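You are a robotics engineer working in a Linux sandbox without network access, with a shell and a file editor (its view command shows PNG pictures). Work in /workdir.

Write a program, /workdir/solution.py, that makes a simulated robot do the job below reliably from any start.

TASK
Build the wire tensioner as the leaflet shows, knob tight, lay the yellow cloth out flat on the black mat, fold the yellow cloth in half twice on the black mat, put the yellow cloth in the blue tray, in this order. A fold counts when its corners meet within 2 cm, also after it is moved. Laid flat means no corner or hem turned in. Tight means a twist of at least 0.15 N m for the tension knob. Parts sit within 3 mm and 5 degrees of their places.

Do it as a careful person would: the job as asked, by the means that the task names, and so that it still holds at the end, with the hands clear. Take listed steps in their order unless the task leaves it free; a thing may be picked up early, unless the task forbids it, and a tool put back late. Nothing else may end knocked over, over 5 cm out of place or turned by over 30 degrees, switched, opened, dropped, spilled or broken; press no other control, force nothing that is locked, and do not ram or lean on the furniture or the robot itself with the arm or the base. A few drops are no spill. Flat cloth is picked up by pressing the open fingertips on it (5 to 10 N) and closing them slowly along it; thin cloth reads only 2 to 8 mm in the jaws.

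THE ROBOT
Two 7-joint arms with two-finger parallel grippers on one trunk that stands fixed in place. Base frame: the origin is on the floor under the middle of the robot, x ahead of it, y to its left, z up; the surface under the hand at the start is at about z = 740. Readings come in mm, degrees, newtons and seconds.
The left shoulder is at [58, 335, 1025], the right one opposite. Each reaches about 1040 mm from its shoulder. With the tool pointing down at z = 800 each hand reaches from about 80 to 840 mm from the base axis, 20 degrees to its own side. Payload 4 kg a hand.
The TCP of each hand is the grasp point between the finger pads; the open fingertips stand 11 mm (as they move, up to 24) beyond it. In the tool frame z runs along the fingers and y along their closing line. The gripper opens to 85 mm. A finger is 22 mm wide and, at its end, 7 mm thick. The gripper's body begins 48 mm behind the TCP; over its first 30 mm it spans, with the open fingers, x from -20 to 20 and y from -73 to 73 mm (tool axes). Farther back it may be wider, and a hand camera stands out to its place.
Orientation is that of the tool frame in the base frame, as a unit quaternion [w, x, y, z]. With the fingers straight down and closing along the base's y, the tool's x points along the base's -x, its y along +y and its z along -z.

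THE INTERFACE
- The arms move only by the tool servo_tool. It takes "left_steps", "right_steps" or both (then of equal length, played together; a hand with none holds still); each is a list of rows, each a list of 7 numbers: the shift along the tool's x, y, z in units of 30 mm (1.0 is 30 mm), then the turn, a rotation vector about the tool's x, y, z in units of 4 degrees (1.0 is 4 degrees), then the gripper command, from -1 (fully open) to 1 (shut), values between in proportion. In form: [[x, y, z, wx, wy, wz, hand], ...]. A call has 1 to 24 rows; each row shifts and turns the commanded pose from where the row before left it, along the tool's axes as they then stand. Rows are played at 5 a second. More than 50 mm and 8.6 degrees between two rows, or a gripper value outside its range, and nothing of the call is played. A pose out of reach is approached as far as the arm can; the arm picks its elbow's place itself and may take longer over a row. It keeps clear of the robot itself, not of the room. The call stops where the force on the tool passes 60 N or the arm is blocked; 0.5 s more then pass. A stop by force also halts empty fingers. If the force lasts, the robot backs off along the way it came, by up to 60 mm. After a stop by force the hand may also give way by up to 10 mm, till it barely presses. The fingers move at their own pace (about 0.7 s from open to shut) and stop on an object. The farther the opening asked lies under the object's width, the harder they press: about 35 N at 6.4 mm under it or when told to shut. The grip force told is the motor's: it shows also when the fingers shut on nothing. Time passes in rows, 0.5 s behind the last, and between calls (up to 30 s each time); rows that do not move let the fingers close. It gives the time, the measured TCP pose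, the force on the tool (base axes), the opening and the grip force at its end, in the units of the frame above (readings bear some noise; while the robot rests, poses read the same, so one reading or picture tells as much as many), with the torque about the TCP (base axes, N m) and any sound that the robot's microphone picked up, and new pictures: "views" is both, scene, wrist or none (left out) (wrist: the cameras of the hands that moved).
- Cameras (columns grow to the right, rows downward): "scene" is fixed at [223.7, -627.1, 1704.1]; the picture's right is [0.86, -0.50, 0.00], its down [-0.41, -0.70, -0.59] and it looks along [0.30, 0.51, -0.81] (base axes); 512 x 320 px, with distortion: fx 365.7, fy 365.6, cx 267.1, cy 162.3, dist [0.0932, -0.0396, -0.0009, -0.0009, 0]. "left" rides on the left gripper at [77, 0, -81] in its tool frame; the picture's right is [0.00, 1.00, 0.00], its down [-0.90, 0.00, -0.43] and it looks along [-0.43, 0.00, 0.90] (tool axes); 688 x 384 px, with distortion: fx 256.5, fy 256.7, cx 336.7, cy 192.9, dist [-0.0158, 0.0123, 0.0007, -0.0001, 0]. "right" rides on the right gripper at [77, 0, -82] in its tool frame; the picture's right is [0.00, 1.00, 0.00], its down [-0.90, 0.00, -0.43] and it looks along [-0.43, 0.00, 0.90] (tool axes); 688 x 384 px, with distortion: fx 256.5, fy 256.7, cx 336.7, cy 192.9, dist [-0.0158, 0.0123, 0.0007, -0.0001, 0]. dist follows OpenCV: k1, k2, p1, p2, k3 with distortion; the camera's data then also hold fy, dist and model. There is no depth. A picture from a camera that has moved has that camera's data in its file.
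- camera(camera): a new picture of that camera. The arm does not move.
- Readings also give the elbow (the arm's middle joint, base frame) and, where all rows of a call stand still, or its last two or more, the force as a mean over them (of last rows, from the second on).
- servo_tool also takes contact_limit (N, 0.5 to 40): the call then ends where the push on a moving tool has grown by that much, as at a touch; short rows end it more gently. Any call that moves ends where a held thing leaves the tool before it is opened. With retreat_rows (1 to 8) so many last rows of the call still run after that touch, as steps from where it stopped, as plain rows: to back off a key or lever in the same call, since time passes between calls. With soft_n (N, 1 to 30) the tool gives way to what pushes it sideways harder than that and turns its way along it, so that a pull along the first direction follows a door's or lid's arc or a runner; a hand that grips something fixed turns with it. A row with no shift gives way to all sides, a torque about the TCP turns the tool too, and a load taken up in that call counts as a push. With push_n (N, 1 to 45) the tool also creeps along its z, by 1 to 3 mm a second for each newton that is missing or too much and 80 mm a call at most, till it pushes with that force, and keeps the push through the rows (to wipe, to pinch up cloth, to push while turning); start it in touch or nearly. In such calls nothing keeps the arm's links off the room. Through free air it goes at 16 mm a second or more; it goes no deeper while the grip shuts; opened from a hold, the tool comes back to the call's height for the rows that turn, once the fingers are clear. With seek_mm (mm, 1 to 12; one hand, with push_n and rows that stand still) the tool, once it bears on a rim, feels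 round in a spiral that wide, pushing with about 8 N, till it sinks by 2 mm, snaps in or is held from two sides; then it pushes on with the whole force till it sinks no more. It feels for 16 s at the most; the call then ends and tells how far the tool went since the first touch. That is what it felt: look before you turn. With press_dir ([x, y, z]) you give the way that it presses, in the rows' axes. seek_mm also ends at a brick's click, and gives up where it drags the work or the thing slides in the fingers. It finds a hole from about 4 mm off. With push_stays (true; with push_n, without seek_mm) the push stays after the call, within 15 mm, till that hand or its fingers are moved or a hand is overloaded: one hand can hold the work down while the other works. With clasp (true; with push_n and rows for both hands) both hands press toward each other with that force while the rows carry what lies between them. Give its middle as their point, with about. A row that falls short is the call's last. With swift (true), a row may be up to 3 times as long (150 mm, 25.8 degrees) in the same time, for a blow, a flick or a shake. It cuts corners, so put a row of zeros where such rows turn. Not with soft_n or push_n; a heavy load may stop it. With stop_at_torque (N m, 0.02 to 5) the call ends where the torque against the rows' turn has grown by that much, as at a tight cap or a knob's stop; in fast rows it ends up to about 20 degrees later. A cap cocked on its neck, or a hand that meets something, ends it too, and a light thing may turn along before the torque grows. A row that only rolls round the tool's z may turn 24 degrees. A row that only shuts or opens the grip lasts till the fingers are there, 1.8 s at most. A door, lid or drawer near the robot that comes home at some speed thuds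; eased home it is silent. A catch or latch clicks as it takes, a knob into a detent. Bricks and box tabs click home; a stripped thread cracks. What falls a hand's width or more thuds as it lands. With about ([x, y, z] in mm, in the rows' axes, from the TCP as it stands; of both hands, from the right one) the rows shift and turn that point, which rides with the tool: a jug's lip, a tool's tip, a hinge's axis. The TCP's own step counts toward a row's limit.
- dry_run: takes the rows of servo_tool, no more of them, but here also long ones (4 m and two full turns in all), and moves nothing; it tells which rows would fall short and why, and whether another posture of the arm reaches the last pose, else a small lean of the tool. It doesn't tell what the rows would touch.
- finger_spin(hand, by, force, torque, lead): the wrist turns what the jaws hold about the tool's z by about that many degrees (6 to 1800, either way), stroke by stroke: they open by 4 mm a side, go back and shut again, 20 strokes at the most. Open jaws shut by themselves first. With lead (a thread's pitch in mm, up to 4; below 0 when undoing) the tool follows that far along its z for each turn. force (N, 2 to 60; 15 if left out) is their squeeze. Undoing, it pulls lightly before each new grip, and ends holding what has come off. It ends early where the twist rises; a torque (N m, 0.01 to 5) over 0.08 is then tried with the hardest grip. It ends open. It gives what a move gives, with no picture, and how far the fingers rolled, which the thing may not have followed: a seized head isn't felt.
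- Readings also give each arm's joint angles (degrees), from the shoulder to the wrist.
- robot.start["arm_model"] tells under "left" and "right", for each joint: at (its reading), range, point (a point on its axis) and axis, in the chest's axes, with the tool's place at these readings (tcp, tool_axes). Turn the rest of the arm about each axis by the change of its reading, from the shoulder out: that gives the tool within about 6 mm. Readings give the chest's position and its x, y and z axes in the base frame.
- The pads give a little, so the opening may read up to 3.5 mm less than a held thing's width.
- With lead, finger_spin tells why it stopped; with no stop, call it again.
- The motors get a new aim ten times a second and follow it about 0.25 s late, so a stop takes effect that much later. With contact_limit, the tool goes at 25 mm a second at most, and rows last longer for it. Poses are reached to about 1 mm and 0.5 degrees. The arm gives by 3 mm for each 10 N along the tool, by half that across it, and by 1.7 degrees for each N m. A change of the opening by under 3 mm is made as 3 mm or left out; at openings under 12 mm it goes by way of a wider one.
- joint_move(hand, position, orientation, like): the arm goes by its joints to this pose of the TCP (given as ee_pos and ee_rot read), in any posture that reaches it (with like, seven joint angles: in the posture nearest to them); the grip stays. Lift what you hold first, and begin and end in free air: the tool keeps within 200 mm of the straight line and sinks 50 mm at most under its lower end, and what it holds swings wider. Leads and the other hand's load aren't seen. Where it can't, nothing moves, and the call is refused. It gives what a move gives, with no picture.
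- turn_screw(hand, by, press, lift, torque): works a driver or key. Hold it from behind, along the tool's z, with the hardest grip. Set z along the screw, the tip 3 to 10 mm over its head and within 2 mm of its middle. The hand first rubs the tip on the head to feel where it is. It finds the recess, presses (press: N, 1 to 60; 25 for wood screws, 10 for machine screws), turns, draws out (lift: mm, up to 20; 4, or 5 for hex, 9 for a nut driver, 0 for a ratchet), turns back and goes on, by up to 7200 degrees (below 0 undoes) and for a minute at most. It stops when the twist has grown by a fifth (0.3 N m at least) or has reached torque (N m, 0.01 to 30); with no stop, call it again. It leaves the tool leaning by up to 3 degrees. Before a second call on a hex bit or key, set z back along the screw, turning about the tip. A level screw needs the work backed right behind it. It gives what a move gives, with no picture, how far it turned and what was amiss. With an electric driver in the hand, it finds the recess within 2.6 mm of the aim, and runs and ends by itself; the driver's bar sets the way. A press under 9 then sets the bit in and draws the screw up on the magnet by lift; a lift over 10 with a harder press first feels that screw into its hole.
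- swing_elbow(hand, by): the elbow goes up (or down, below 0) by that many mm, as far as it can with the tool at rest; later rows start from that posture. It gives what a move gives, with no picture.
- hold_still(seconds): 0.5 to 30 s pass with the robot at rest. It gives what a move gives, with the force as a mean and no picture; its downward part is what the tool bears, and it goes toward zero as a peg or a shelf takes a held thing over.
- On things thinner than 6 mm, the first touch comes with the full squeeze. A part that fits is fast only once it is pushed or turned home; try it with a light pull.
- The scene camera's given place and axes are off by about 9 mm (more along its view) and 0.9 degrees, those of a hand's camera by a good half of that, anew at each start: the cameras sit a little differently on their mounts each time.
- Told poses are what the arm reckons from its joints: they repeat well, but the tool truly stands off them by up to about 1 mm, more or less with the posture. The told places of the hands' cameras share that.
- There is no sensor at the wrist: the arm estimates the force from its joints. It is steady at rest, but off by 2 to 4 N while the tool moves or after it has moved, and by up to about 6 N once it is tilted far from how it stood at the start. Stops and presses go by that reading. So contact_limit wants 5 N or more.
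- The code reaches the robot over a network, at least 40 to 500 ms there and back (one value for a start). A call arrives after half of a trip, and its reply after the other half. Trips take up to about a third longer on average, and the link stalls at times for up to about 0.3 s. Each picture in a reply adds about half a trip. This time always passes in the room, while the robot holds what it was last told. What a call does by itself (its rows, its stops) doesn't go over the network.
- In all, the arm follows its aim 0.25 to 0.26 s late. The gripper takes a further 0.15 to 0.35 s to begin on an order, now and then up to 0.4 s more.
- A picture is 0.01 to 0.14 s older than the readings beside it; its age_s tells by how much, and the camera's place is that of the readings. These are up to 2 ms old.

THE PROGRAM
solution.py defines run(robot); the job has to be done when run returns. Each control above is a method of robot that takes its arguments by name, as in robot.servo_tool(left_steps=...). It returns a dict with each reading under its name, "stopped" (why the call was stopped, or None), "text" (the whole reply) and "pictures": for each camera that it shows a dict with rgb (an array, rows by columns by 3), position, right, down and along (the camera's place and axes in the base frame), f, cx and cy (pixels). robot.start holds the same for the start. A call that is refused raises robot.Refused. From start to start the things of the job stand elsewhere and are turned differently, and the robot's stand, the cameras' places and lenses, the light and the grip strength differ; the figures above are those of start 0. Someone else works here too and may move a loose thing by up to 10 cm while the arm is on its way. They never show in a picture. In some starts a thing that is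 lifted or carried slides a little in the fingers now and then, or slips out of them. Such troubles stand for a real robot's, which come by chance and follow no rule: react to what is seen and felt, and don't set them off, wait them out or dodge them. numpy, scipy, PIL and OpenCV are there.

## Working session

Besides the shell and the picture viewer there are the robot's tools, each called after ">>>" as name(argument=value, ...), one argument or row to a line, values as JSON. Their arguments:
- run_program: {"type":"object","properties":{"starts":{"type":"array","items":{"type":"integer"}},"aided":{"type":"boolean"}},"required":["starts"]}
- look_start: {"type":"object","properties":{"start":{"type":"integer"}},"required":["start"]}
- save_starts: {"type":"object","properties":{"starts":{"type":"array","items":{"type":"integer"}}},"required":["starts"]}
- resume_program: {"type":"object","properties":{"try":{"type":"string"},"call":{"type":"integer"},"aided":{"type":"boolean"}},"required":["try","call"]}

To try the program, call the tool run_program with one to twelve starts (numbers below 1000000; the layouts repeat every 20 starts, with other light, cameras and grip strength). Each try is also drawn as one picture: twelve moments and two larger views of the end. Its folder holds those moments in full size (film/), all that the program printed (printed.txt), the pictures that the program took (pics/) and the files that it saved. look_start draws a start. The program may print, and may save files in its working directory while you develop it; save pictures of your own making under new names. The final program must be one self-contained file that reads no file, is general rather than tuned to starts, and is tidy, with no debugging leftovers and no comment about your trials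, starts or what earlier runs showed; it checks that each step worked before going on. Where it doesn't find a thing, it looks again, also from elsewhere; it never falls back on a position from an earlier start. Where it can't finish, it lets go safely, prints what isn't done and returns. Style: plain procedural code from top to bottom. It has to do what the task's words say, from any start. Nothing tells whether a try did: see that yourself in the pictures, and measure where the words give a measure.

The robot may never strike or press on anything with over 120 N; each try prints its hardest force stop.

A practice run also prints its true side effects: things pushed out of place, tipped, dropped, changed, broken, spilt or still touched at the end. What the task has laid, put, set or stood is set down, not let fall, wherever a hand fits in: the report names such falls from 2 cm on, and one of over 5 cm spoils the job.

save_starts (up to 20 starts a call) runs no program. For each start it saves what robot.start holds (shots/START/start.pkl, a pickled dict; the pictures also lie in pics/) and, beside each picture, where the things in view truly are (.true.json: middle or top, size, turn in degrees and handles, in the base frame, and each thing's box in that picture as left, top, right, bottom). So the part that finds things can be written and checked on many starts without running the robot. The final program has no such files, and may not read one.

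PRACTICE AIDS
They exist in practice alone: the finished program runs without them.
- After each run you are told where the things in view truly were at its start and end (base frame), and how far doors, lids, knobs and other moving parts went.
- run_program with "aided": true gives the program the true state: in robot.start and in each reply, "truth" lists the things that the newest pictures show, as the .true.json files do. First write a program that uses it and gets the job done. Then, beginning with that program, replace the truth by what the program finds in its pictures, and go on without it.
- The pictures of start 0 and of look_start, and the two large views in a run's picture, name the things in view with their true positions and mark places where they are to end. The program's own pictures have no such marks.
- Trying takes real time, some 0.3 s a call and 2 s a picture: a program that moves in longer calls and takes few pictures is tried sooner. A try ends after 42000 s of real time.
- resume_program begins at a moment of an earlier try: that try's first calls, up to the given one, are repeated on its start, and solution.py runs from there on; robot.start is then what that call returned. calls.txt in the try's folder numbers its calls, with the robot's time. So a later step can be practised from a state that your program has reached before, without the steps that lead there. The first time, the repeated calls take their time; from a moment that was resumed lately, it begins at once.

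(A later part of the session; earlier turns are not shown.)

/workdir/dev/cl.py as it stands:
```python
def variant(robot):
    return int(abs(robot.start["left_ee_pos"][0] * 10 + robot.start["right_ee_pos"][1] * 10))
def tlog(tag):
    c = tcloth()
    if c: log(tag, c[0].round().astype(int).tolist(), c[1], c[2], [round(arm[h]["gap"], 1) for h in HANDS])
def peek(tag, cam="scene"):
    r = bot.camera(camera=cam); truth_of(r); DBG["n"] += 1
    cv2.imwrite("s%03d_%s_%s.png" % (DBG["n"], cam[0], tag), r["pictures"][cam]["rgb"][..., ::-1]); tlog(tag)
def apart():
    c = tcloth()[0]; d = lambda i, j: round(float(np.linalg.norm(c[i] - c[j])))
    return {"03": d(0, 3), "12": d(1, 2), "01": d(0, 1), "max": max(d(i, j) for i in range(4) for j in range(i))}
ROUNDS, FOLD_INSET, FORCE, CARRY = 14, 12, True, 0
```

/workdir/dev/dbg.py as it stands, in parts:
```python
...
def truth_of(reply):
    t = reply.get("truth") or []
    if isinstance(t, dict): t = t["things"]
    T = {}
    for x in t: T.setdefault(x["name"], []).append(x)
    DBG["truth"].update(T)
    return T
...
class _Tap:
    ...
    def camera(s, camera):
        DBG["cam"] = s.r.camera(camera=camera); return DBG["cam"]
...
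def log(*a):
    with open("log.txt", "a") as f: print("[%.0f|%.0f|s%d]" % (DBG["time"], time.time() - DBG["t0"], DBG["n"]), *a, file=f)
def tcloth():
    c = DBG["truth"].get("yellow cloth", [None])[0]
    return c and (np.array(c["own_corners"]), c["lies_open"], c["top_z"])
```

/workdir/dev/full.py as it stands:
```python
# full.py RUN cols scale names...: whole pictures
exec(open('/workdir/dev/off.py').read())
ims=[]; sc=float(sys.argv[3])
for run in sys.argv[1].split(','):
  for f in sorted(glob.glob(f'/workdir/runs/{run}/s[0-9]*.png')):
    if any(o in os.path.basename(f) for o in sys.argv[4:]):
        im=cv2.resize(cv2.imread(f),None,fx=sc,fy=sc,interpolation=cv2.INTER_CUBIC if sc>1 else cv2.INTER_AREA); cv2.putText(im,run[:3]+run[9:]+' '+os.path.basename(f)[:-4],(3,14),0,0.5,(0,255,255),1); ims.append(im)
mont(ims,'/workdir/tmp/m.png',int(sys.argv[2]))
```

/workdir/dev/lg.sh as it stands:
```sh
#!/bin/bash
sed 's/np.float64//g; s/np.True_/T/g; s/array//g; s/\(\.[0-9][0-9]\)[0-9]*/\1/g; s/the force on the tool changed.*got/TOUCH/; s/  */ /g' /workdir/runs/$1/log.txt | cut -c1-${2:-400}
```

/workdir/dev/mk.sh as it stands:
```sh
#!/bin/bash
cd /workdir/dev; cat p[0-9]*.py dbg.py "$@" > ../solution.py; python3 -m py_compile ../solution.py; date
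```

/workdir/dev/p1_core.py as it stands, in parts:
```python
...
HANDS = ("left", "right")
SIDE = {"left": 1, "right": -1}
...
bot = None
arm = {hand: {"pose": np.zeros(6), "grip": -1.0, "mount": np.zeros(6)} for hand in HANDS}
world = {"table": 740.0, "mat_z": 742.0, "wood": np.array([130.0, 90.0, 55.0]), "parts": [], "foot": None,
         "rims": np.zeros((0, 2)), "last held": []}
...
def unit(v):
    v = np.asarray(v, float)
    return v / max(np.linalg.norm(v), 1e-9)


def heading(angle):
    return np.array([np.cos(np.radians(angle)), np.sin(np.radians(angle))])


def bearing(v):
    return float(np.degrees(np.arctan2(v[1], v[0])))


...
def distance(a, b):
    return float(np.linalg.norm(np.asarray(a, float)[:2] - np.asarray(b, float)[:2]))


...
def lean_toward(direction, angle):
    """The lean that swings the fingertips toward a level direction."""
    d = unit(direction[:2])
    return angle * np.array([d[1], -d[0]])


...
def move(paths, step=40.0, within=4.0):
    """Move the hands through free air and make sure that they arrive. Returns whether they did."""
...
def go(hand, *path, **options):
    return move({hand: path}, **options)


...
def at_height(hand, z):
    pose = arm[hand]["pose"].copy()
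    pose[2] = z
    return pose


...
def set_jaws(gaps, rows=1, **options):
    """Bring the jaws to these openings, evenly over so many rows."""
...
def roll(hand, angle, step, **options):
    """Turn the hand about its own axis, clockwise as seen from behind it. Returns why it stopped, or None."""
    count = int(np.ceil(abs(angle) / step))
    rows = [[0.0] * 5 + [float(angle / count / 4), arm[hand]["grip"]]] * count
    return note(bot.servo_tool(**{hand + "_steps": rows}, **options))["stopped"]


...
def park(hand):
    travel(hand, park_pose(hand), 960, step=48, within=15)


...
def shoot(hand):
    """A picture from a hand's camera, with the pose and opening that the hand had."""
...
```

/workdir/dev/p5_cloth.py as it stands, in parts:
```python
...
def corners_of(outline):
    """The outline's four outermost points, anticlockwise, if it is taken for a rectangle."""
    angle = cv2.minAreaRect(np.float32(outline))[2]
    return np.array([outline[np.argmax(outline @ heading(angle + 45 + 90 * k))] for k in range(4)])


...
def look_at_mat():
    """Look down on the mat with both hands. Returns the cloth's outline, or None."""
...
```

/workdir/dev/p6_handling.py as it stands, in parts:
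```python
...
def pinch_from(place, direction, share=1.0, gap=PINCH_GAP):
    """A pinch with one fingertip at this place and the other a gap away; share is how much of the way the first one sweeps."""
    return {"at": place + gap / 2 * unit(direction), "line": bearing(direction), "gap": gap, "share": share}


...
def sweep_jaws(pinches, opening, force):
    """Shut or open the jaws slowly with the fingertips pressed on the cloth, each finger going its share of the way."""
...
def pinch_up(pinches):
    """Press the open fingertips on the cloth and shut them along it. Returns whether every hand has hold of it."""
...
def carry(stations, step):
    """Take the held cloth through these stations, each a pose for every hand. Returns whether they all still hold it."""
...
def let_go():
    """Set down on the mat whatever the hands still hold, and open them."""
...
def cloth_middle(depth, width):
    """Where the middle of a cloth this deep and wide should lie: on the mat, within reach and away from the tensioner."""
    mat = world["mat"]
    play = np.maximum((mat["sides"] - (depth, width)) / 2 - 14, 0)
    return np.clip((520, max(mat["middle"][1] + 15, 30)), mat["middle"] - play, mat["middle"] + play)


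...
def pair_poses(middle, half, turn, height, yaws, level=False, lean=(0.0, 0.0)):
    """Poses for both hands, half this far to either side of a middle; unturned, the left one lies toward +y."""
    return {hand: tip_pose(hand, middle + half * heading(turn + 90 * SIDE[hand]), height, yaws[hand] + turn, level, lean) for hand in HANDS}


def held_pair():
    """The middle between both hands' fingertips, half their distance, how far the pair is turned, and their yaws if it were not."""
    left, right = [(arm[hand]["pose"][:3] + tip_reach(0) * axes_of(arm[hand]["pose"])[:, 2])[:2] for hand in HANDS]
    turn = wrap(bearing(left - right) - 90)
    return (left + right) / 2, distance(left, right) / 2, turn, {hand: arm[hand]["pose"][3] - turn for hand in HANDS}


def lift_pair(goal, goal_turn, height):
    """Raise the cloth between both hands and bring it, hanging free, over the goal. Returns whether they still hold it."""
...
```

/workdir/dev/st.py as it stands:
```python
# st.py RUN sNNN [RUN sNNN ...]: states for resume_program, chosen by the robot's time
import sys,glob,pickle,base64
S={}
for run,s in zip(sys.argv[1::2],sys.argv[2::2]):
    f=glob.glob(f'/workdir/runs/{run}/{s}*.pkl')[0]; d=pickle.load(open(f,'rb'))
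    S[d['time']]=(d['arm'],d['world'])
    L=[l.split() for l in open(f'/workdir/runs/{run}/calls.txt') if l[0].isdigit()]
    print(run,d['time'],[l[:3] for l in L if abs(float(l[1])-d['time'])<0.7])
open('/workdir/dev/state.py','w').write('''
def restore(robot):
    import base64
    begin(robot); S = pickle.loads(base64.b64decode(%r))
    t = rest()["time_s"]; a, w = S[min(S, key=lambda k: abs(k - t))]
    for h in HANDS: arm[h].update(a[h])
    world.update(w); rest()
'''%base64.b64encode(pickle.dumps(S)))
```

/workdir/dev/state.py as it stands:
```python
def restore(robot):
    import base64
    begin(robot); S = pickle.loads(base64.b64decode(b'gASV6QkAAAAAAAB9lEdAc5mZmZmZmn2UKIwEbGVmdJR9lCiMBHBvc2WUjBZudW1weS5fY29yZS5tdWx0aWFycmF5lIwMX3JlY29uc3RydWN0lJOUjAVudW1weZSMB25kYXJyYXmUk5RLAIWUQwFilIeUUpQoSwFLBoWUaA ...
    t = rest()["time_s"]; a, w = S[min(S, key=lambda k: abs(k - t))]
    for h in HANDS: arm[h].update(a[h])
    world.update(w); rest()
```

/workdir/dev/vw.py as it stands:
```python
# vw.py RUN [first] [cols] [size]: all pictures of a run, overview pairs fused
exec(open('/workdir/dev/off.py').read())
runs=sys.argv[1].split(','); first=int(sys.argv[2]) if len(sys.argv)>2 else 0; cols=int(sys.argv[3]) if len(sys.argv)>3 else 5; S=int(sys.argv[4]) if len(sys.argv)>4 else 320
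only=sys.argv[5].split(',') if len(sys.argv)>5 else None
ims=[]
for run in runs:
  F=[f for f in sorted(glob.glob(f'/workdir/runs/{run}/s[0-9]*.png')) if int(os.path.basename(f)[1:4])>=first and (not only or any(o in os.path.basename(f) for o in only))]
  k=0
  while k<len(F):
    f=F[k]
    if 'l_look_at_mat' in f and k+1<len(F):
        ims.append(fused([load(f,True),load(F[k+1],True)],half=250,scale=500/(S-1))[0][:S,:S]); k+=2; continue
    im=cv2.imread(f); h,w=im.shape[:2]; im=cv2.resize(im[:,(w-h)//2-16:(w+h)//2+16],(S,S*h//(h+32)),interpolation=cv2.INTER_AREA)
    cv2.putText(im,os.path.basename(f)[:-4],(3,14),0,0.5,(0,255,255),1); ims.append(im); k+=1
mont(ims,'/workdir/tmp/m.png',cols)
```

>>> resume_program(
  try="026_start9",
  call=153,
  aided=true,
)

```text
start 9: the program ran to its end; ended at 352 s after 27 calls; force stops 0; side effects: none; picture: runs/030_start9/film.png
truly, at the start (base frame, mm): tensioner foot middle [307.0, -328.0, 793.0], turned -114.0 degrees; pressure disc middle [574.0, -379.0, 744.0], turned -83.0 degrees; felt pad middle [567.0, -441.0, 745.0], turned 128.0 degrees; felt pad middle [344.0, -442.0, 745.0], turned 28.0 degrees; pressure disc middle [482.0, -363.0, 744.0], turned -120.0 degrees; buffer sleeve middle [570.0, -521.0, 751.0], turned -25.0 degrees; thrust collar middle [432.0, -520.0, 744.0], turned 115.0 degrees; tension knob middle [344.0, -547.0, 748.0], turned 75.0 degrees; yellow cloth middle [635.0, 286.0, 760.0], its own corners [[691.0, 345.0, 781.0], [583.0, 381.0, 745.0], [553.0, 231.0, 776.0], [666.0, 198.0, 745.0]], 24% lying open; black mat top [445.0, -50.0, 742.0], turned -90.0 degrees; tray top [368.0, 315.0, 744.0], turned -93.0 degrees; blue tray middle [368.0, 315.0,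 752.0], turned -93.0 degrees; white tub middle [634.0, 287.0, 760.0], turned -102.0 degrees
truly, at the end (base frame, mm): tensioner foot middle [307.0, -328.0, 793.0], turned -114.0 degrees; pressure disc middle [574.0, -379.0, 744.0], turned -83.0 degrees; felt pad middle [567.0, -441.0, 745.0], turned 128.0 degrees; felt pad middle [344.0, -442.0, 745.0], turned 28.0 degrees; pressure disc middle [482.0, -363.0, 744.0], turned -120.0 degrees; buffer sleeve middle [570.0, -521.0, 751.0], turned -25.0 degrees; thrust collar middle [432.0, -520.0, 744.0], turned 115.0 degrees; tension knob middle [344.0, -547.0, 748.0], turned 75.0 degrees; yellow cloth middle [439.0, -45.0, 750.0], its own corners [[512.0, -22.0, 748.0], [351.0, -141.0, 745.0], [345.0, -133.0, 743.0], [556.0, -14.0, 743.0]], 34% lying open; black mat top [445.0, -50.0, 742.0], turned -90.0 degrees; tray top [368.0, 315.0, 744.0], turned -93.0 degrees; blue tray middle [368.0, 315.0, 752.0], turned -93.0 degrees; white tub middle [634.0, 287.0, 760.0], turned -102.0 degrees
```

```bash
cd /workdir/dev; ./lg.sh 029_start9; ./lg.sh 030_start9; python3 vw.py 029_start9,030_start9 3 7 270
```

```text
[330|23|s2] pinched [('left', 4.3, ([391., 19., 769., 273., -0., -0.])), ('right', 2.9, ([ 398., -122., 769., -267., 0., 0.]))]
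[330|25|s4] pinch [[640, -138, 744], [383, -134, 743], [347, -125, 746], [636, -127, 743]] 0.48 759.0 [4.3, 2.9]
[336|40|s5] hang [[312, -144, 783], [297, -110, 1004], [294, 93, 859], [291, 1, 743]] 0.16 1037.0 [1.9, 2.9]
[341|57|s7] half [[361, -132, 743], [497, -110, 829], [450, 84, 743], [285, 28, 751]] 0.42 862.0 [1.9, 2.9]
[345|70|s9] mid [[361, -132, 743], [420, -109, 791], [455, 83, 743], [285, 32, 750]] 0.35 824.0 [1.9, 2.9]
[345|70|s9] low [408. -24.5 743. ]
[348|80|s11] over [[360, -133, 743], [438, -110, 760], [456, 84, 743], [284, 34, 747]] 0.36 787.0 [1.9, 2.9]
[349|85|s13] end [[354, -138, 746], [444, -110, 745], [457, 84, 743], [285, 36, 748]] 0.38 786.0 [1.9, 2.9]
[354|101|s15] rel [[356, -146, 746], [413, -109, 745], [419, 92, 743], [280, 32, 743]] 0.34 792.0 [50.4, 49.9]
[360|106|s17] FOLDED [[356, -146, 746], [413, -109, 745], [419, 92, 743], [280, 32, 743]] 0.34 792.0 [85.2, 84.8]
[360|106|s17] apart {'03': 194, '12': 201, '01': 68, 'max': 246}
[331|22|s2] pinched [('left', 6.8, ([596., 13., 769., 273., -0., -1.])), ('right', 0.0, ([ 604., -129., 768., -267., 1., -1.]))]
[331|23|s4] pinch [[637, -133, 757], [350, -139, 745], [345, -132, 743], [636, -120, 743]] 0.48 759.0 [6.8, 0.0]
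[332|28|s4] !! stopped in row 4 (right hand): the held thing left the tool; the commanded pose is now the measured one
[332|28|s4] short [(([562., 12., 811., 273., 0., 0.]), ([567., 15., 793., 273., 0., 0.])), (([ 570., -128., 811., -267., 0., 0.]), ([ 575., -129., 795., -267., -0., 0.]))] 
[332|30|s6] top [[644, -94, 744], [350, -140, 745], [345, -133, 743], [636, -93, 743]] 0.46 786.0 [2.4, 0.0]
[336|41|s8] over [[495, -4, 756], [351, -141, 745], [345, -133, 743], [552, -15, 743]] 0.33 830.0 [2.4, 0.0]
[341|57|s8] short [(([363., 12., 780., 273., -0., -40.]), ([405., 12., 832., 273., -0., -35.])), (([ 370., -128., 780., -267., -0., -40.]), ([ 410., -128., 829., -267., -0., -36.]))] 
[341|58|s10] end [[496, -4, 756], [351, -141, 745], [345, -133, 743], [552, -15, 743]] 0.33 827.0 [2.4, 0.0]
[344|64|s12] rel [[512, -22, 748], [351, -141, 745], [345, -133, 743], [556, -14, 743]] 0.34 786.0 [26.4, 25.9]
[352|69|s14] FOLDED [[512, -22, 748], [351, -141, 745], [345, -133, 743], [556, -14, 743]] 0.34 786.0 [85.2, 85.2]
[352|69|s14] apart {'03': 45, '12': 10, '01': 200, 'max': 242}
```

View /workdir/tmp/m.png

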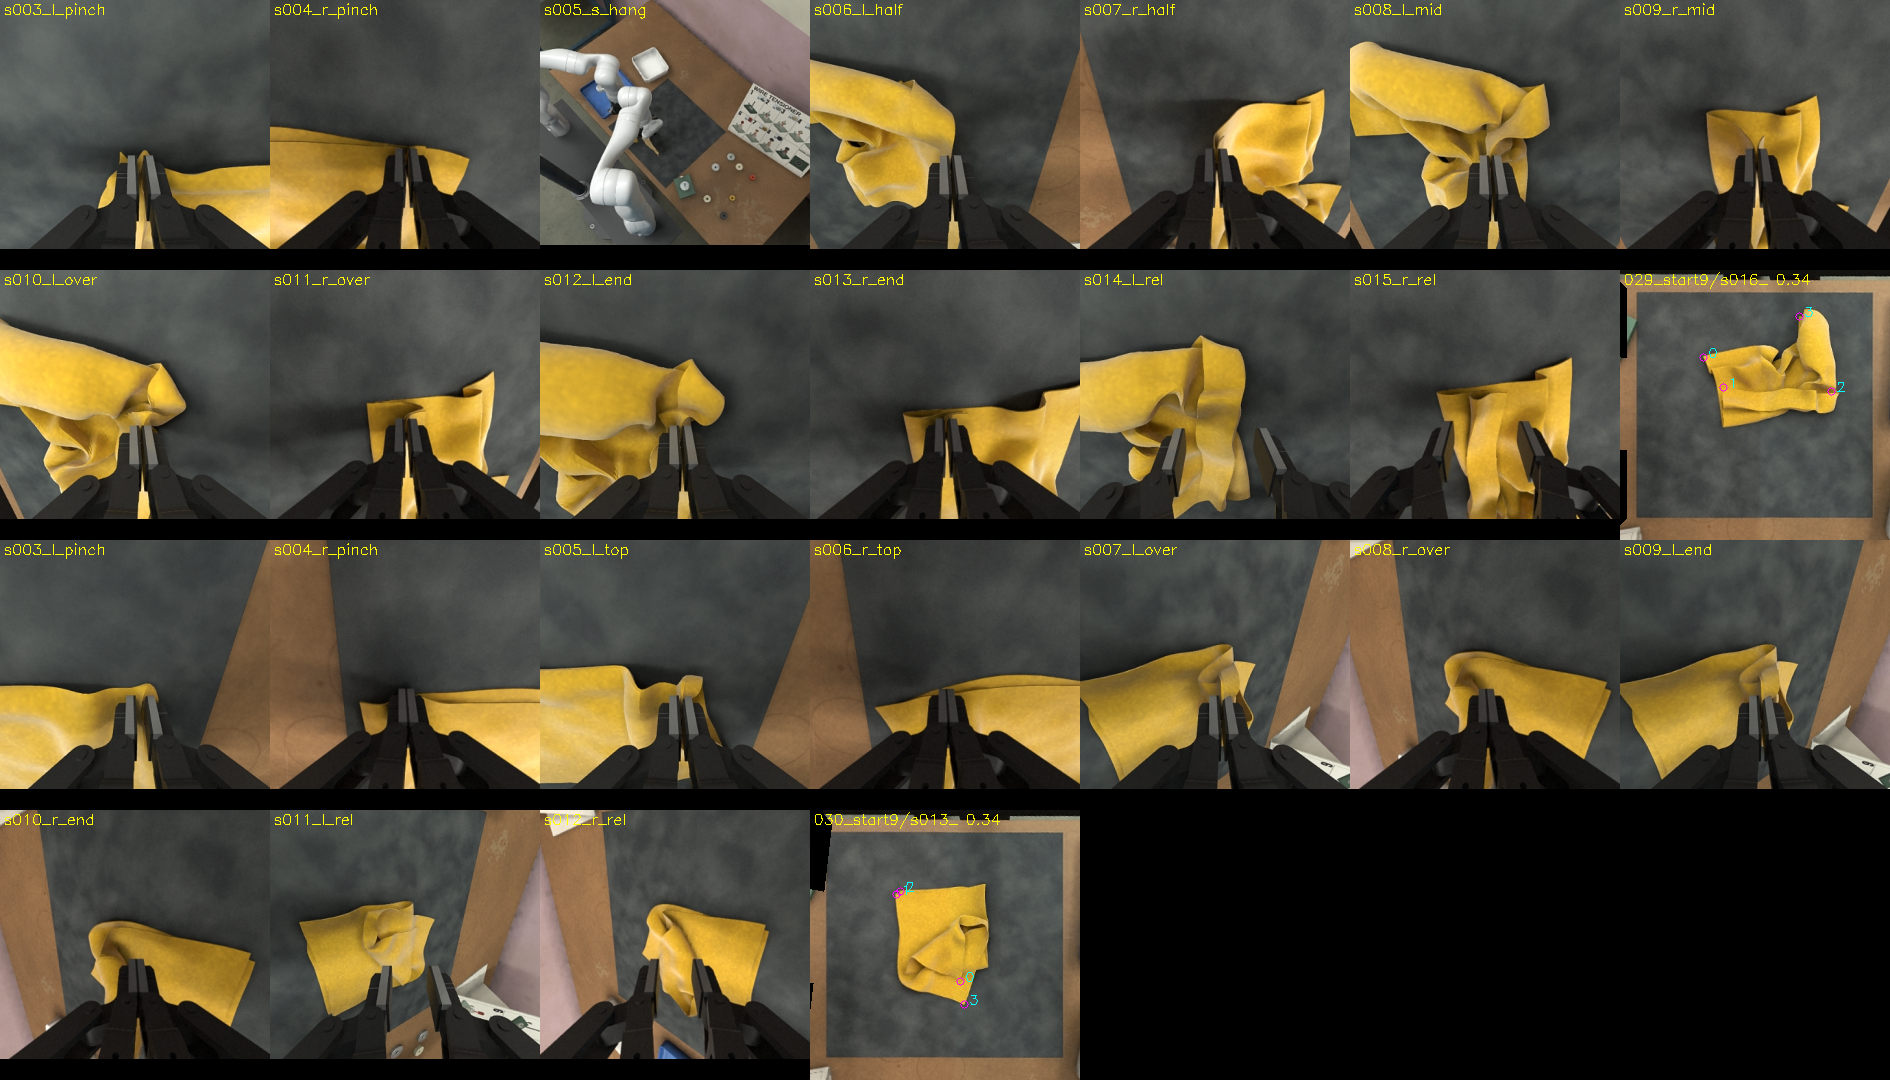

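```bash
cd /workdir/dev; cat >> cl.py <<'E'
def tsee(tag, cam="right"):
    truth_of(bot.camera(camera=cam)); tlog(tag)
E
cat > c12.py <<'E'
def run(robot):
    global PINCH_FORCE
    restore(robot); P = robot.start.get("pictures", {})
    park("left")
    for far, force in ((1, 14), (-1, 20), (1, 28), (-1, 5), (1, 9), (-1, 14), (1, 20), (-1, 28)):
        outline = look_at_mat(); c = tcloth()[0]; park("left")
        pair = c[[0, 3]] if far > 0 else c[[1, 2]]
        at = np.array([(pair[:, 0] * far).min() * far - far * 16, pair[:, 1].max() + 16])
        pinch = dict(pinch_from(at, heading(90 + 90 * far), 1.0, 50), yaw=-270)
        PINCH_FORCE = force; log("TEST", far, force, pair.round().tolist())
        pinch_up({"right": pinch}); shoot("right", "pinch"); tlog("pinch"); log(arm["right"]["force"])
        go("right", at_height("right", 810)); shoot("right", "up"); tlog("up")
        go("right", at_height("right", 772), step=8)
        sweep_jaws({"right": pinch}, True, force * 0.7); go("right", at_height("right", 830)); tsee("rel")
E
./mk.sh cl.py state.py c12.py
```

```text
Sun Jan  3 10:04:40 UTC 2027
```

>>> resume_program(
  try="026_start9",
  call=152,
  aided=true,
)

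```text
start 9: the program ran to its end; ended at 563 s after 140 calls; force stops 0; side effects: none; picture: runs/031_start9/film.png
truly, at the start (base frame, mm): tensioner foot middle [307.0, -328.0, 793.0], turned -114.0 degrees; pressure disc middle [574.0, -379.0, 744.0], turned -83.0 degrees; felt pad middle [567.0, -441.0, 745.0], turned 128.0 degrees; felt pad middle [344.0, -442.0, 745.0], turned 28.0 degrees; pressure disc middle [482.0, -363.0, 744.0], turned -120.0 degrees; buffer sleeve middle [570.0, -521.0, 751.0], turned -25.0 degrees; thrust collar middle [432.0, -520.0, 744.0], turned 115.0 degrees; tension knob middle [344.0, -547.0, 748.0], turned 75.0 degrees; yellow cloth middle [635.0, 286.0, 760.0], its own corners [[691.0, 345.0, 781.0], [583.0, 381.0, 745.0], [553.0, 231.0, 776.0], [666.0, 198.0, 745.0]], 24% lying open; black mat top [445.0, -50.0, 742.0], turned -90.0 degrees; tray top [368.0, 315.0, 744.0], turned -93.0 degrees; blue tray middle [368.0, 315.0, 752.0], turned -93.0 degrees; white tub middle [634.0, 287.0, 760.0], turned -102.0 degrees
truly, at the end (base frame, mm): tensioner foot middle [307.0, -328.0, 793.0], turned -114.0 degrees; pressure disc middle [574.0, -379.0, 744.0], turned -83.0 degrees; felt pad middle [567.0, -441.0, 745.0], turned 128.0 degrees; felt pad middle [344.0, -442.0, 745.0], turned 28.0 degrees; pressure disc middle [482.0, -363.0, 744.0], turned -120.0 degrees; buffer sleeve middle [570.0, -521.0, 751.0], turned -25.0 degrees; thrust collar middle [432.0, -520.0, 744.0], turned 115.0 degrees; tension knob middle [344.0, -547.0, 748.0], turned 75.0 degrees; yellow cloth middle [541.0, -86.0, 749.0], its own corners [[705.0, -146.0, 742.0], [440.0, -191.0, 743.0], [416.0, -168.0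, 748.0], [660.0, -119.0, 743.0]], 47% lying open; black mat top [445.0, -50.0, 742.0], turned -90.0 degrees; tray top [368.0, 315.0, 744.0], turned -93.0 degrees; blue tray middle [368.0, 315.0, 752.0], turned -93.0 degrees; tensioner leaflet middle [800.0, -455.0, 873.0], turned -80.0 degrees; white tub middle [634.0, 287.0, 760.0], turned -102.0 degrees
```

```bash
cd /workdir/dev; ./lg.sh 031_start9 | sed 's/^\[[^]]*\]//'; python3 vw.py 031_start9 3 8 230 pinch,_up
```

```text
 TEST 1 14 [[645.0, -138.0, 744.0], [640.0, -127.0, 743.0]]
 pinched [('right', 5.5, ([ 580., -110., 769., -270., 0., -1.]))]
 pinch [[595, -139, 747], [357, -145, 744], [348, -135, 743], [599, -132, 743]] 0.46 769.0 [85.2, 5.5]
 [ 2.5 -1. 13.4]
 up [[593, -139, 778], [363, -148, 743], [348, -135, 743], [621, -137, 743]] 0.49 799.0 [85.2, 2.4]
 rel [[643, -135, 747], [364, -149, 743], [348, -135, 743], [644, -135, 743]] 0.51 759.0 [85.2, 56.4]
 TEST -1 20 [[364.0, -149.0, 743.0], [348.0, -135.0, 743.0]]
 pinched [('right', 7.6, ([ 430., -117., 768., -270., 0., -0.]))]
 pinch [[644, -136, 748], [409, -146, 745], [393, -135, 743], [644, -135, 743]] 0.46 771.0 [85.2, 7.6]
 [-6.1 -0.2 21.2]
 up [[644, -136, 747], [417, -145, 768], [419, -144, 759], [644, -136, 743]] 0.44 803.0 [85.2, 2.9]
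 rel [[644, -136, 747], [377, -149, 743], [400, -145, 743], [644, -136, 743]] 0.47 769.0 [85.2, 55.6]
 TEST 1 28 [[644.0, -136.0, 747.0], [644.0, -136.0, 743.0]]
 pinched [('right', 6.8, ([ 589., -118., 768., -270., 1., -1.]))]
 pinch [[611, -132, 744], [376, -150, 743], [398, -145, 743], [611, -131, 743]] 0.45 768.0 [85.2, 6.8]
 [ 7. -0.2 27.1]
 up [[603, -136, 772], [382, -153, 744], [402, -147, 743], [597, -134, 767]] 0.44 806.0 [85.2, 5.2]
 !! stopped in row 2 (right hand): the held thing left the tool; the commanded pose is now the measured one
 rel [[663, -137, 749], [395, -162, 743], [412, -155, 743], [658, -133, 743]] 0.5 762.0 [85.2, 55.6]
 TEST -1 5 [[395.0, -162.0, 743.0], [412.0, -155.0, 743.0]]
 pinched [('right', 2.4, ([ 479., -138., 769., -270., 0., -0.]))]
 pinch [[677, -134, 746], [442, -161, 747], [455, -156, 743], [671, -130, 741]] 0.44 771.0 [85.2, 2.4]
 [-1.5 1. 5.1]
 up [[681, -133, 745], [464, -159, 749], [484, -154, 754], [675, -129, 741]] 0.44 804.0 [85.2, 2.4]
 rel [[677, -136, 745], [411, -166, 743], [454, -157, 744], [671, -133, 741]] 0.47 770.0 [85.2, 56.4]
 TEST 1 9 [[677.0, -136.0, 745.0], [671.0, -133.0, 741.0]]
 pinched [('right', 5.5, ([ 609., -116., 769., -270., 0., -1.]))]
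 pinch [[630, -136, 744], [418, -174, 743], [458, -162, 743], [628, -132, 743]] 0.43 769.0 [85.2, 5.5]
 [ 3.6 -0.4 9. ]
 up [[622, -138, 773], [420, -176, 743], [462, -164, 744], [614, -134, 766]] 0.42 807.0 [85.2, 4.0]
 rel [[664, -141, 743], [420, -176, 743], [460, -164, 743], [634, -102, 743]] 0.44 775.0 [85.2, 56.4]
 TEST -1 14 [[420.0, -176.0, 743.0], [460.0, -164.0, 743.0]]
 pinched [('right', 3.6, ([ 526., -146., 769., -270., 1., -0.]))]
 pinch [[668, -145, 743], [483, -182, 743], [509, -164, 743], [639, -103, 743]] 0.39 776.0 [85.2, 3.6]
 [-5. -1. 15.4]
 up [[669, -151, 744], [490, -174, 749], [507, -173, 747], [638, -108, 743]] 0.4 809.0 [85.2, 3.1]
 rel [[667, -151, 746], [424, -168, 744], [449, -174, 743], [639, -107, 743]] 0.44 773.0 [85.2, 56.4]
 TEST 1 20 [[667.0, -151.0, 746.0], [639.0, -107.0, 743.0]]
 pinched [('right', 2.9, ([ 580., -89., 768., -270., 0., -2.]))]
 pinch [[627, -159, 752], [428, -168, 743], [454, -174, 743], [625, -114, 743]] 0.38 780.0 [85.2, 2.9]
 [ 5.5 0.3 19.5]
 up [[617, -162, 776], [426, -170, 743], [452, -175, 743], [622, -114, 743]] 0.36 819.0 [85.2, 2.4]
 !! stopped in row 2 (right hand): the held thing left the tool; the commanded pose is now the measured one
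 rel [[696, -145, 741], [426, -176, 743], [452, -176, 743], [659, -112, 743]] 0.46 766.0 [85.2, 55.9]
 TEST -1 28 [[426.0, -176.0, 743.0], [452.0, -176.0, 743.0]]
 pinched [('right', 6.5, ([ 519., -157., 768., -270., 1., -0.]))]
 pinch [[700, -146, 741], [483, -170, 769], [494, -172, 743], [657, -117, 743]] 0.41 776.0 [85.2, 6.5]
 [-8.5 -1. 27.2]
 up [[703, -146, 742], [495, -178, 746], [494, -183, 744], [657, -117, 743]] 0.42 805.0 [85.2, 1.9]
 !! stopped in row 2 (right hand): the held thing left the tool; the commanded pose is now the measured one
 rel [[705, -146, 742], [440, -191, 743], [416, -168, 748], [660, -119, 743]] 0.47 769.0 [85.2, 56.4]
```

View /workdir/tmp/m.png

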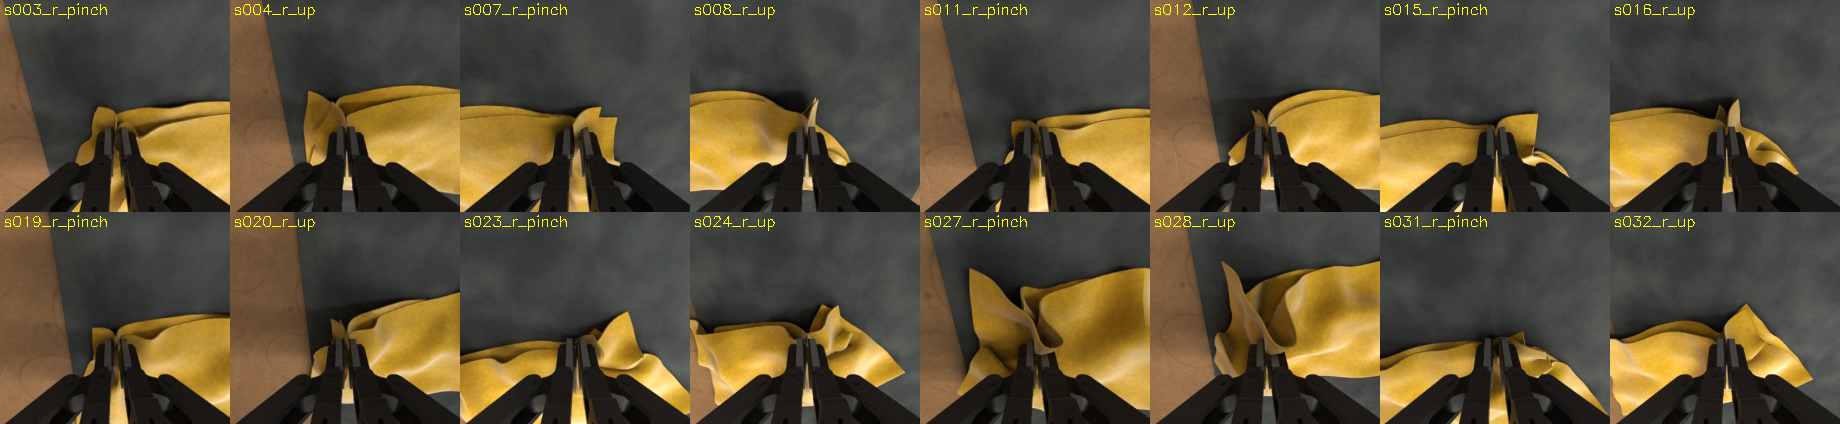

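```bash
cd /workdir/dev
cat >> cl.py <<'E'
def flatness():
    c, share, top = tcloth(); s = np.linalg.norm(np.roll(c, -1, 0) - c, axis=1)
    return "open %.2f top %.0f short" % (share, top - 742), (np.array([300, 340, 300, 340]) - s).round().astype(int).tolist()
def both(tag):
    for hand in HANDS: shoot(hand, tag)
E
cat > c13.py <<'E'
def end_pinches(outline, far, inset, gap, side=10):
    corners = corners_of(outline)
    k = np.argmax([(corners[k] + corners[(k + 1) % 4])[0] * far for k in range(4)])
    ends = sorted((corners[k], corners[(k + 1) % 4]), key=lambda p: -p[1])
    across = unit(ends[0] - ends[1]); inward = heading(bearing(across) + 90 * far); turn = bearing(across) - 90
    return {hand: dict(pinch_from(end - side * SIDE[hand] * across + inset * inward, inward, 1.0, gap), yaw=270 * SIDE[hand] + turn) for hand, end in zip(HANDS, ends)}, distance(*ends)
def relay(outline, far, inset, gap, mode):
    pinches, width = end_pinches(outline, far, inset, gap); out = np.array([far, 0.0])
    depth = 340 if width < 320 else 300
    if not pinch_up(pinches): return let_go()
    _, half, _, yaws = held_pair()
    def run_to(S, step=20): return carry([pair_poses(end + s * out, half - 1, 0, h, yaws, h < 50, lean_toward(out, t)) for s, h, t in S], step)
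    hanging = depth - inset - gap; end = cloth_middle(depth, width) + (hanging - depth / 2) * out
    lift_pair(end - (hanging + 70) * out, 0, hanging + 30); tsee("hang", "scene")
    run_to([(-hanging - 25, hanging - 12, 0), (-55, inset + 30, 0), (0, inset + 16, 0)]); both("over")
    if mode == "in":
        run_to([(-0.3 * inset, 0.9 * inset, 0), (-0.9 * inset, 0.5 * inset, 0), (-inset - 3, 4, 0)], 6)
    elif mode == "tilt":
        run_to([(0, inset + 12, 25), (-0.3 * inset, 0.5 * inset, 25), (-0.5 * inset, 5, 12), (-0.5 * inset, 4, 0)], 6)
    elif mode == "air":
        run_to([(0, inset + 10, 25)], 6); set_jaws({h: 60 for h in HANDS}); both("end"); return
    both("end")
    sweep_jaws(pinches, True, 3)
    move({hand: [at_height(hand, world["mat_z"] + 75)] for hand in HANDS}); both("rel")
def run(robot):
    restore(robot); outline = look_at_mat(); log(*flatness())
    for far, inset, gap, mode in ((-1, 14, 44, "in"), (1, 14, 44, "tilt"), (-1, 28, 44, "in"), (1, 28, 44, "tilt"), (-1, 14, 44, "air"), (1, 20, 44, "air")):
        relay(outline, far, inset, gap, mode)
        outline = look_at_mat(); log("RESULT", far, inset, gap, mode, *flatness())
E
python3 st.py 025_start9 s033 024_start2 s034 024_start7 s034; ./mk.sh cl.py state.py c13.py
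```

```text
025_start9 260.4 [['118', '260.4', 's'], ['119', '260.5', 's'], ['120', '260.6', 's']]
024_start2 330.1 [['138', '330.1', 's'], ['139', '330.3', 's'], ['140', '330.8', 's']]
024_start7 336.4 [['154', '336.4', 's'], ['155', '336.5', 's'], ['156', '336.7', 's']]
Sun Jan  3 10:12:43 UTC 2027
```

>>> resume_program(
  try="025_start9",
  call=120,
  aided=true,
)

```text
start 9: the program ran to its end; ended at 507 s after 153 calls; force stops 0; side effects: none; picture: runs/032_start9/film.png
truly, at the start (base frame, mm): tensioner foot middle [307.0, -328.0, 793.0], turned -114.0 degrees; pressure disc middle [574.0, -379.0, 744.0], turned -83.0 degrees; felt pad middle [567.0, -441.0, 745.0], turned 128.0 degrees; felt pad middle [344.0, -442.0, 745.0], turned 28.0 degrees; pressure disc middle [482.0, -363.0, 744.0], turned -120.0 degrees; buffer sleeve middle [570.0, -521.0, 751.0], turned -25.0 degrees; thrust collar middle [432.0, -520.0, 744.0], turned 115.0 degrees; tension knob middle [344.0, -547.0, 748.0], turned 75.0 degrees; yellow cloth middle [635.0, 286.0, 760.0], its own corners [[691.0, 345.0, 781.0], [583.0, 381.0, 745.0], [553.0, 231.0, 776.0], [666.0, 198.0, 745.0]], 24% lying open; black mat top [445.0, -50.0, 742.0], turned -90.0 degrees; tray top [368.0, 315.0, 744.0], turned -93.0 degrees; blue tray middle [368.0, 315.0, 752.0], turned -93.0 degrees; white tub middle [634.0, 287.0, 760.0], turned -102.0 degrees
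truly, at the end (base frame, mm): tensioner foot middle [307.0, -328.0, 793.0], turned -114.0 degrees; pressure disc middle [574.0, -379.0, 744.0], turned -83.0 degrees; felt pad middle [567.0, -441.0, 745.0], turned 128.0 degrees; felt pad middle [344.0, -442.0, 745.0], turned 28.0 degrees; pressure disc middle [482.0, -363.0, 744.0], turned -120.0 degrees; buffer sleeve middle [570.0, -521.0, 751.0], turned -25.0 degrees; thrust collar middle [432.0, -520.0, 744.0], turned 115.0 degrees; tension knob middle [344.0, -547.0, 748.0], turned 75.0 degrees; yellow cloth middle [460.0, 3.0, 745.0], its own corners [[596.0, 160.0, 743.0], [629.0, -137.0, 743.0], [329.0, -146.0, 743.0], [330.0, 152.0, 743.0]], 91% lying open; black mat top [445.0, -50.0, 742.0], turned -90.0 degrees; tray top [368.0, 315.0, 744.0], turned -93.0 degrees; blue tray middle [368.0, 315.0, 752.0], turned -93.0 degrees; white tub middle [634.0, 287.0, 760.0], turned -102.0 degrees
```

```bash
cd /workdir/dev; ./lg.sh 032_start9 | sed 's/^\[[^]]*\]//'; python3 vw.py 032_start9 3 7 260 over,_end,rel,look
```

```text
 open 1.00 top 8 short [5, 6, 1, 7]
 pinched [('left', 2.4, ([370., 151., 768., 268., 0., 0.])), ('right', 2.4, ([ 360., -127., 767., -272., 0., 0.]))]
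 hang [[747, 160, 766], [744, -131, 765], [709, -139, 1036], [708, 153, 1038]] 0.17 1071.0 [2.4, 2.4]
 RESULT -1 14 44 in open 0.94 top 23 short [7, 19, 11, 10]
 pinched [('left', 2.4, ([592., 150., 768., 270., 0., -1.])), ('right', 2.9, ([ 592., -123., 768., -270., -0., -1.]))]
 hang [[241, 155, 1038], [237, -136, 1037], [231, -147, 764], [234, 153, 765]] 0.1 1070.0 [2.4, 2.9]
 RESULT 1 14 44 tilt open 0.99 top 16 short [8, 7, -1, 13]
 pinched [('left', 2.4, ([373., 148., 768., 269., -1., 0.])), ('right', 2.9, ([ 368., -131., 768., -271., 0., 0.]))]
 hang [[735, 160, 770], [732, -133, 768], [709, -142, 1006], [712, 153, 1008]] 0.13 1057.0 [2.4, 2.9]
 RESULT -1 28 44 in open 0.83 top 15 short [2, 69, 7, 71]
 pinched [('left', 2.9, ([548., 137., 768., 266., 0., -1.])), ('right', 2.9, ([ 530., -139., 768., -274., 0., -1.]))]
 hang [[244, 157, 1009], [237, -139, 1006], [197, -145, 767], [188, 153, 771]] 0.19 1055.0 [2.9, 2.4]
 RESULT 1 28 44 tilt open 0.83 top 13 short [8, 63, -1, 65]
 pinched [('left', 2.9, ([408., 138., 768., 271., -0., -0.])), ('right', 2.9, ([ 416., -142., 767., -268., 0., 0.]))]
 hang [[728, 157, 763], [715, -137, 766], [712, -141, 1038], [706, 152, 1037]] 0.08 1072.0 [2.9, 2.4]
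 RESULT -1 14 44 air open 0.95 top 21 short [5, 50, 8, 5]
 pinched [('left', 2.9, ([585., 148., 768., 269., -0., -1.])), ('right', 2.4, ([ 583., -126., 768., -271., 0., -1.]))]
 hang [[239, 155, 1032], [236, -141, 1032], [200, -150, 757], [192, 149, 761]] 0.16 1061.0 [2.9, 2.4]
 RESULT 1 20 44 air open 0.91 top 30 short [1, 40, 2, 74]
```

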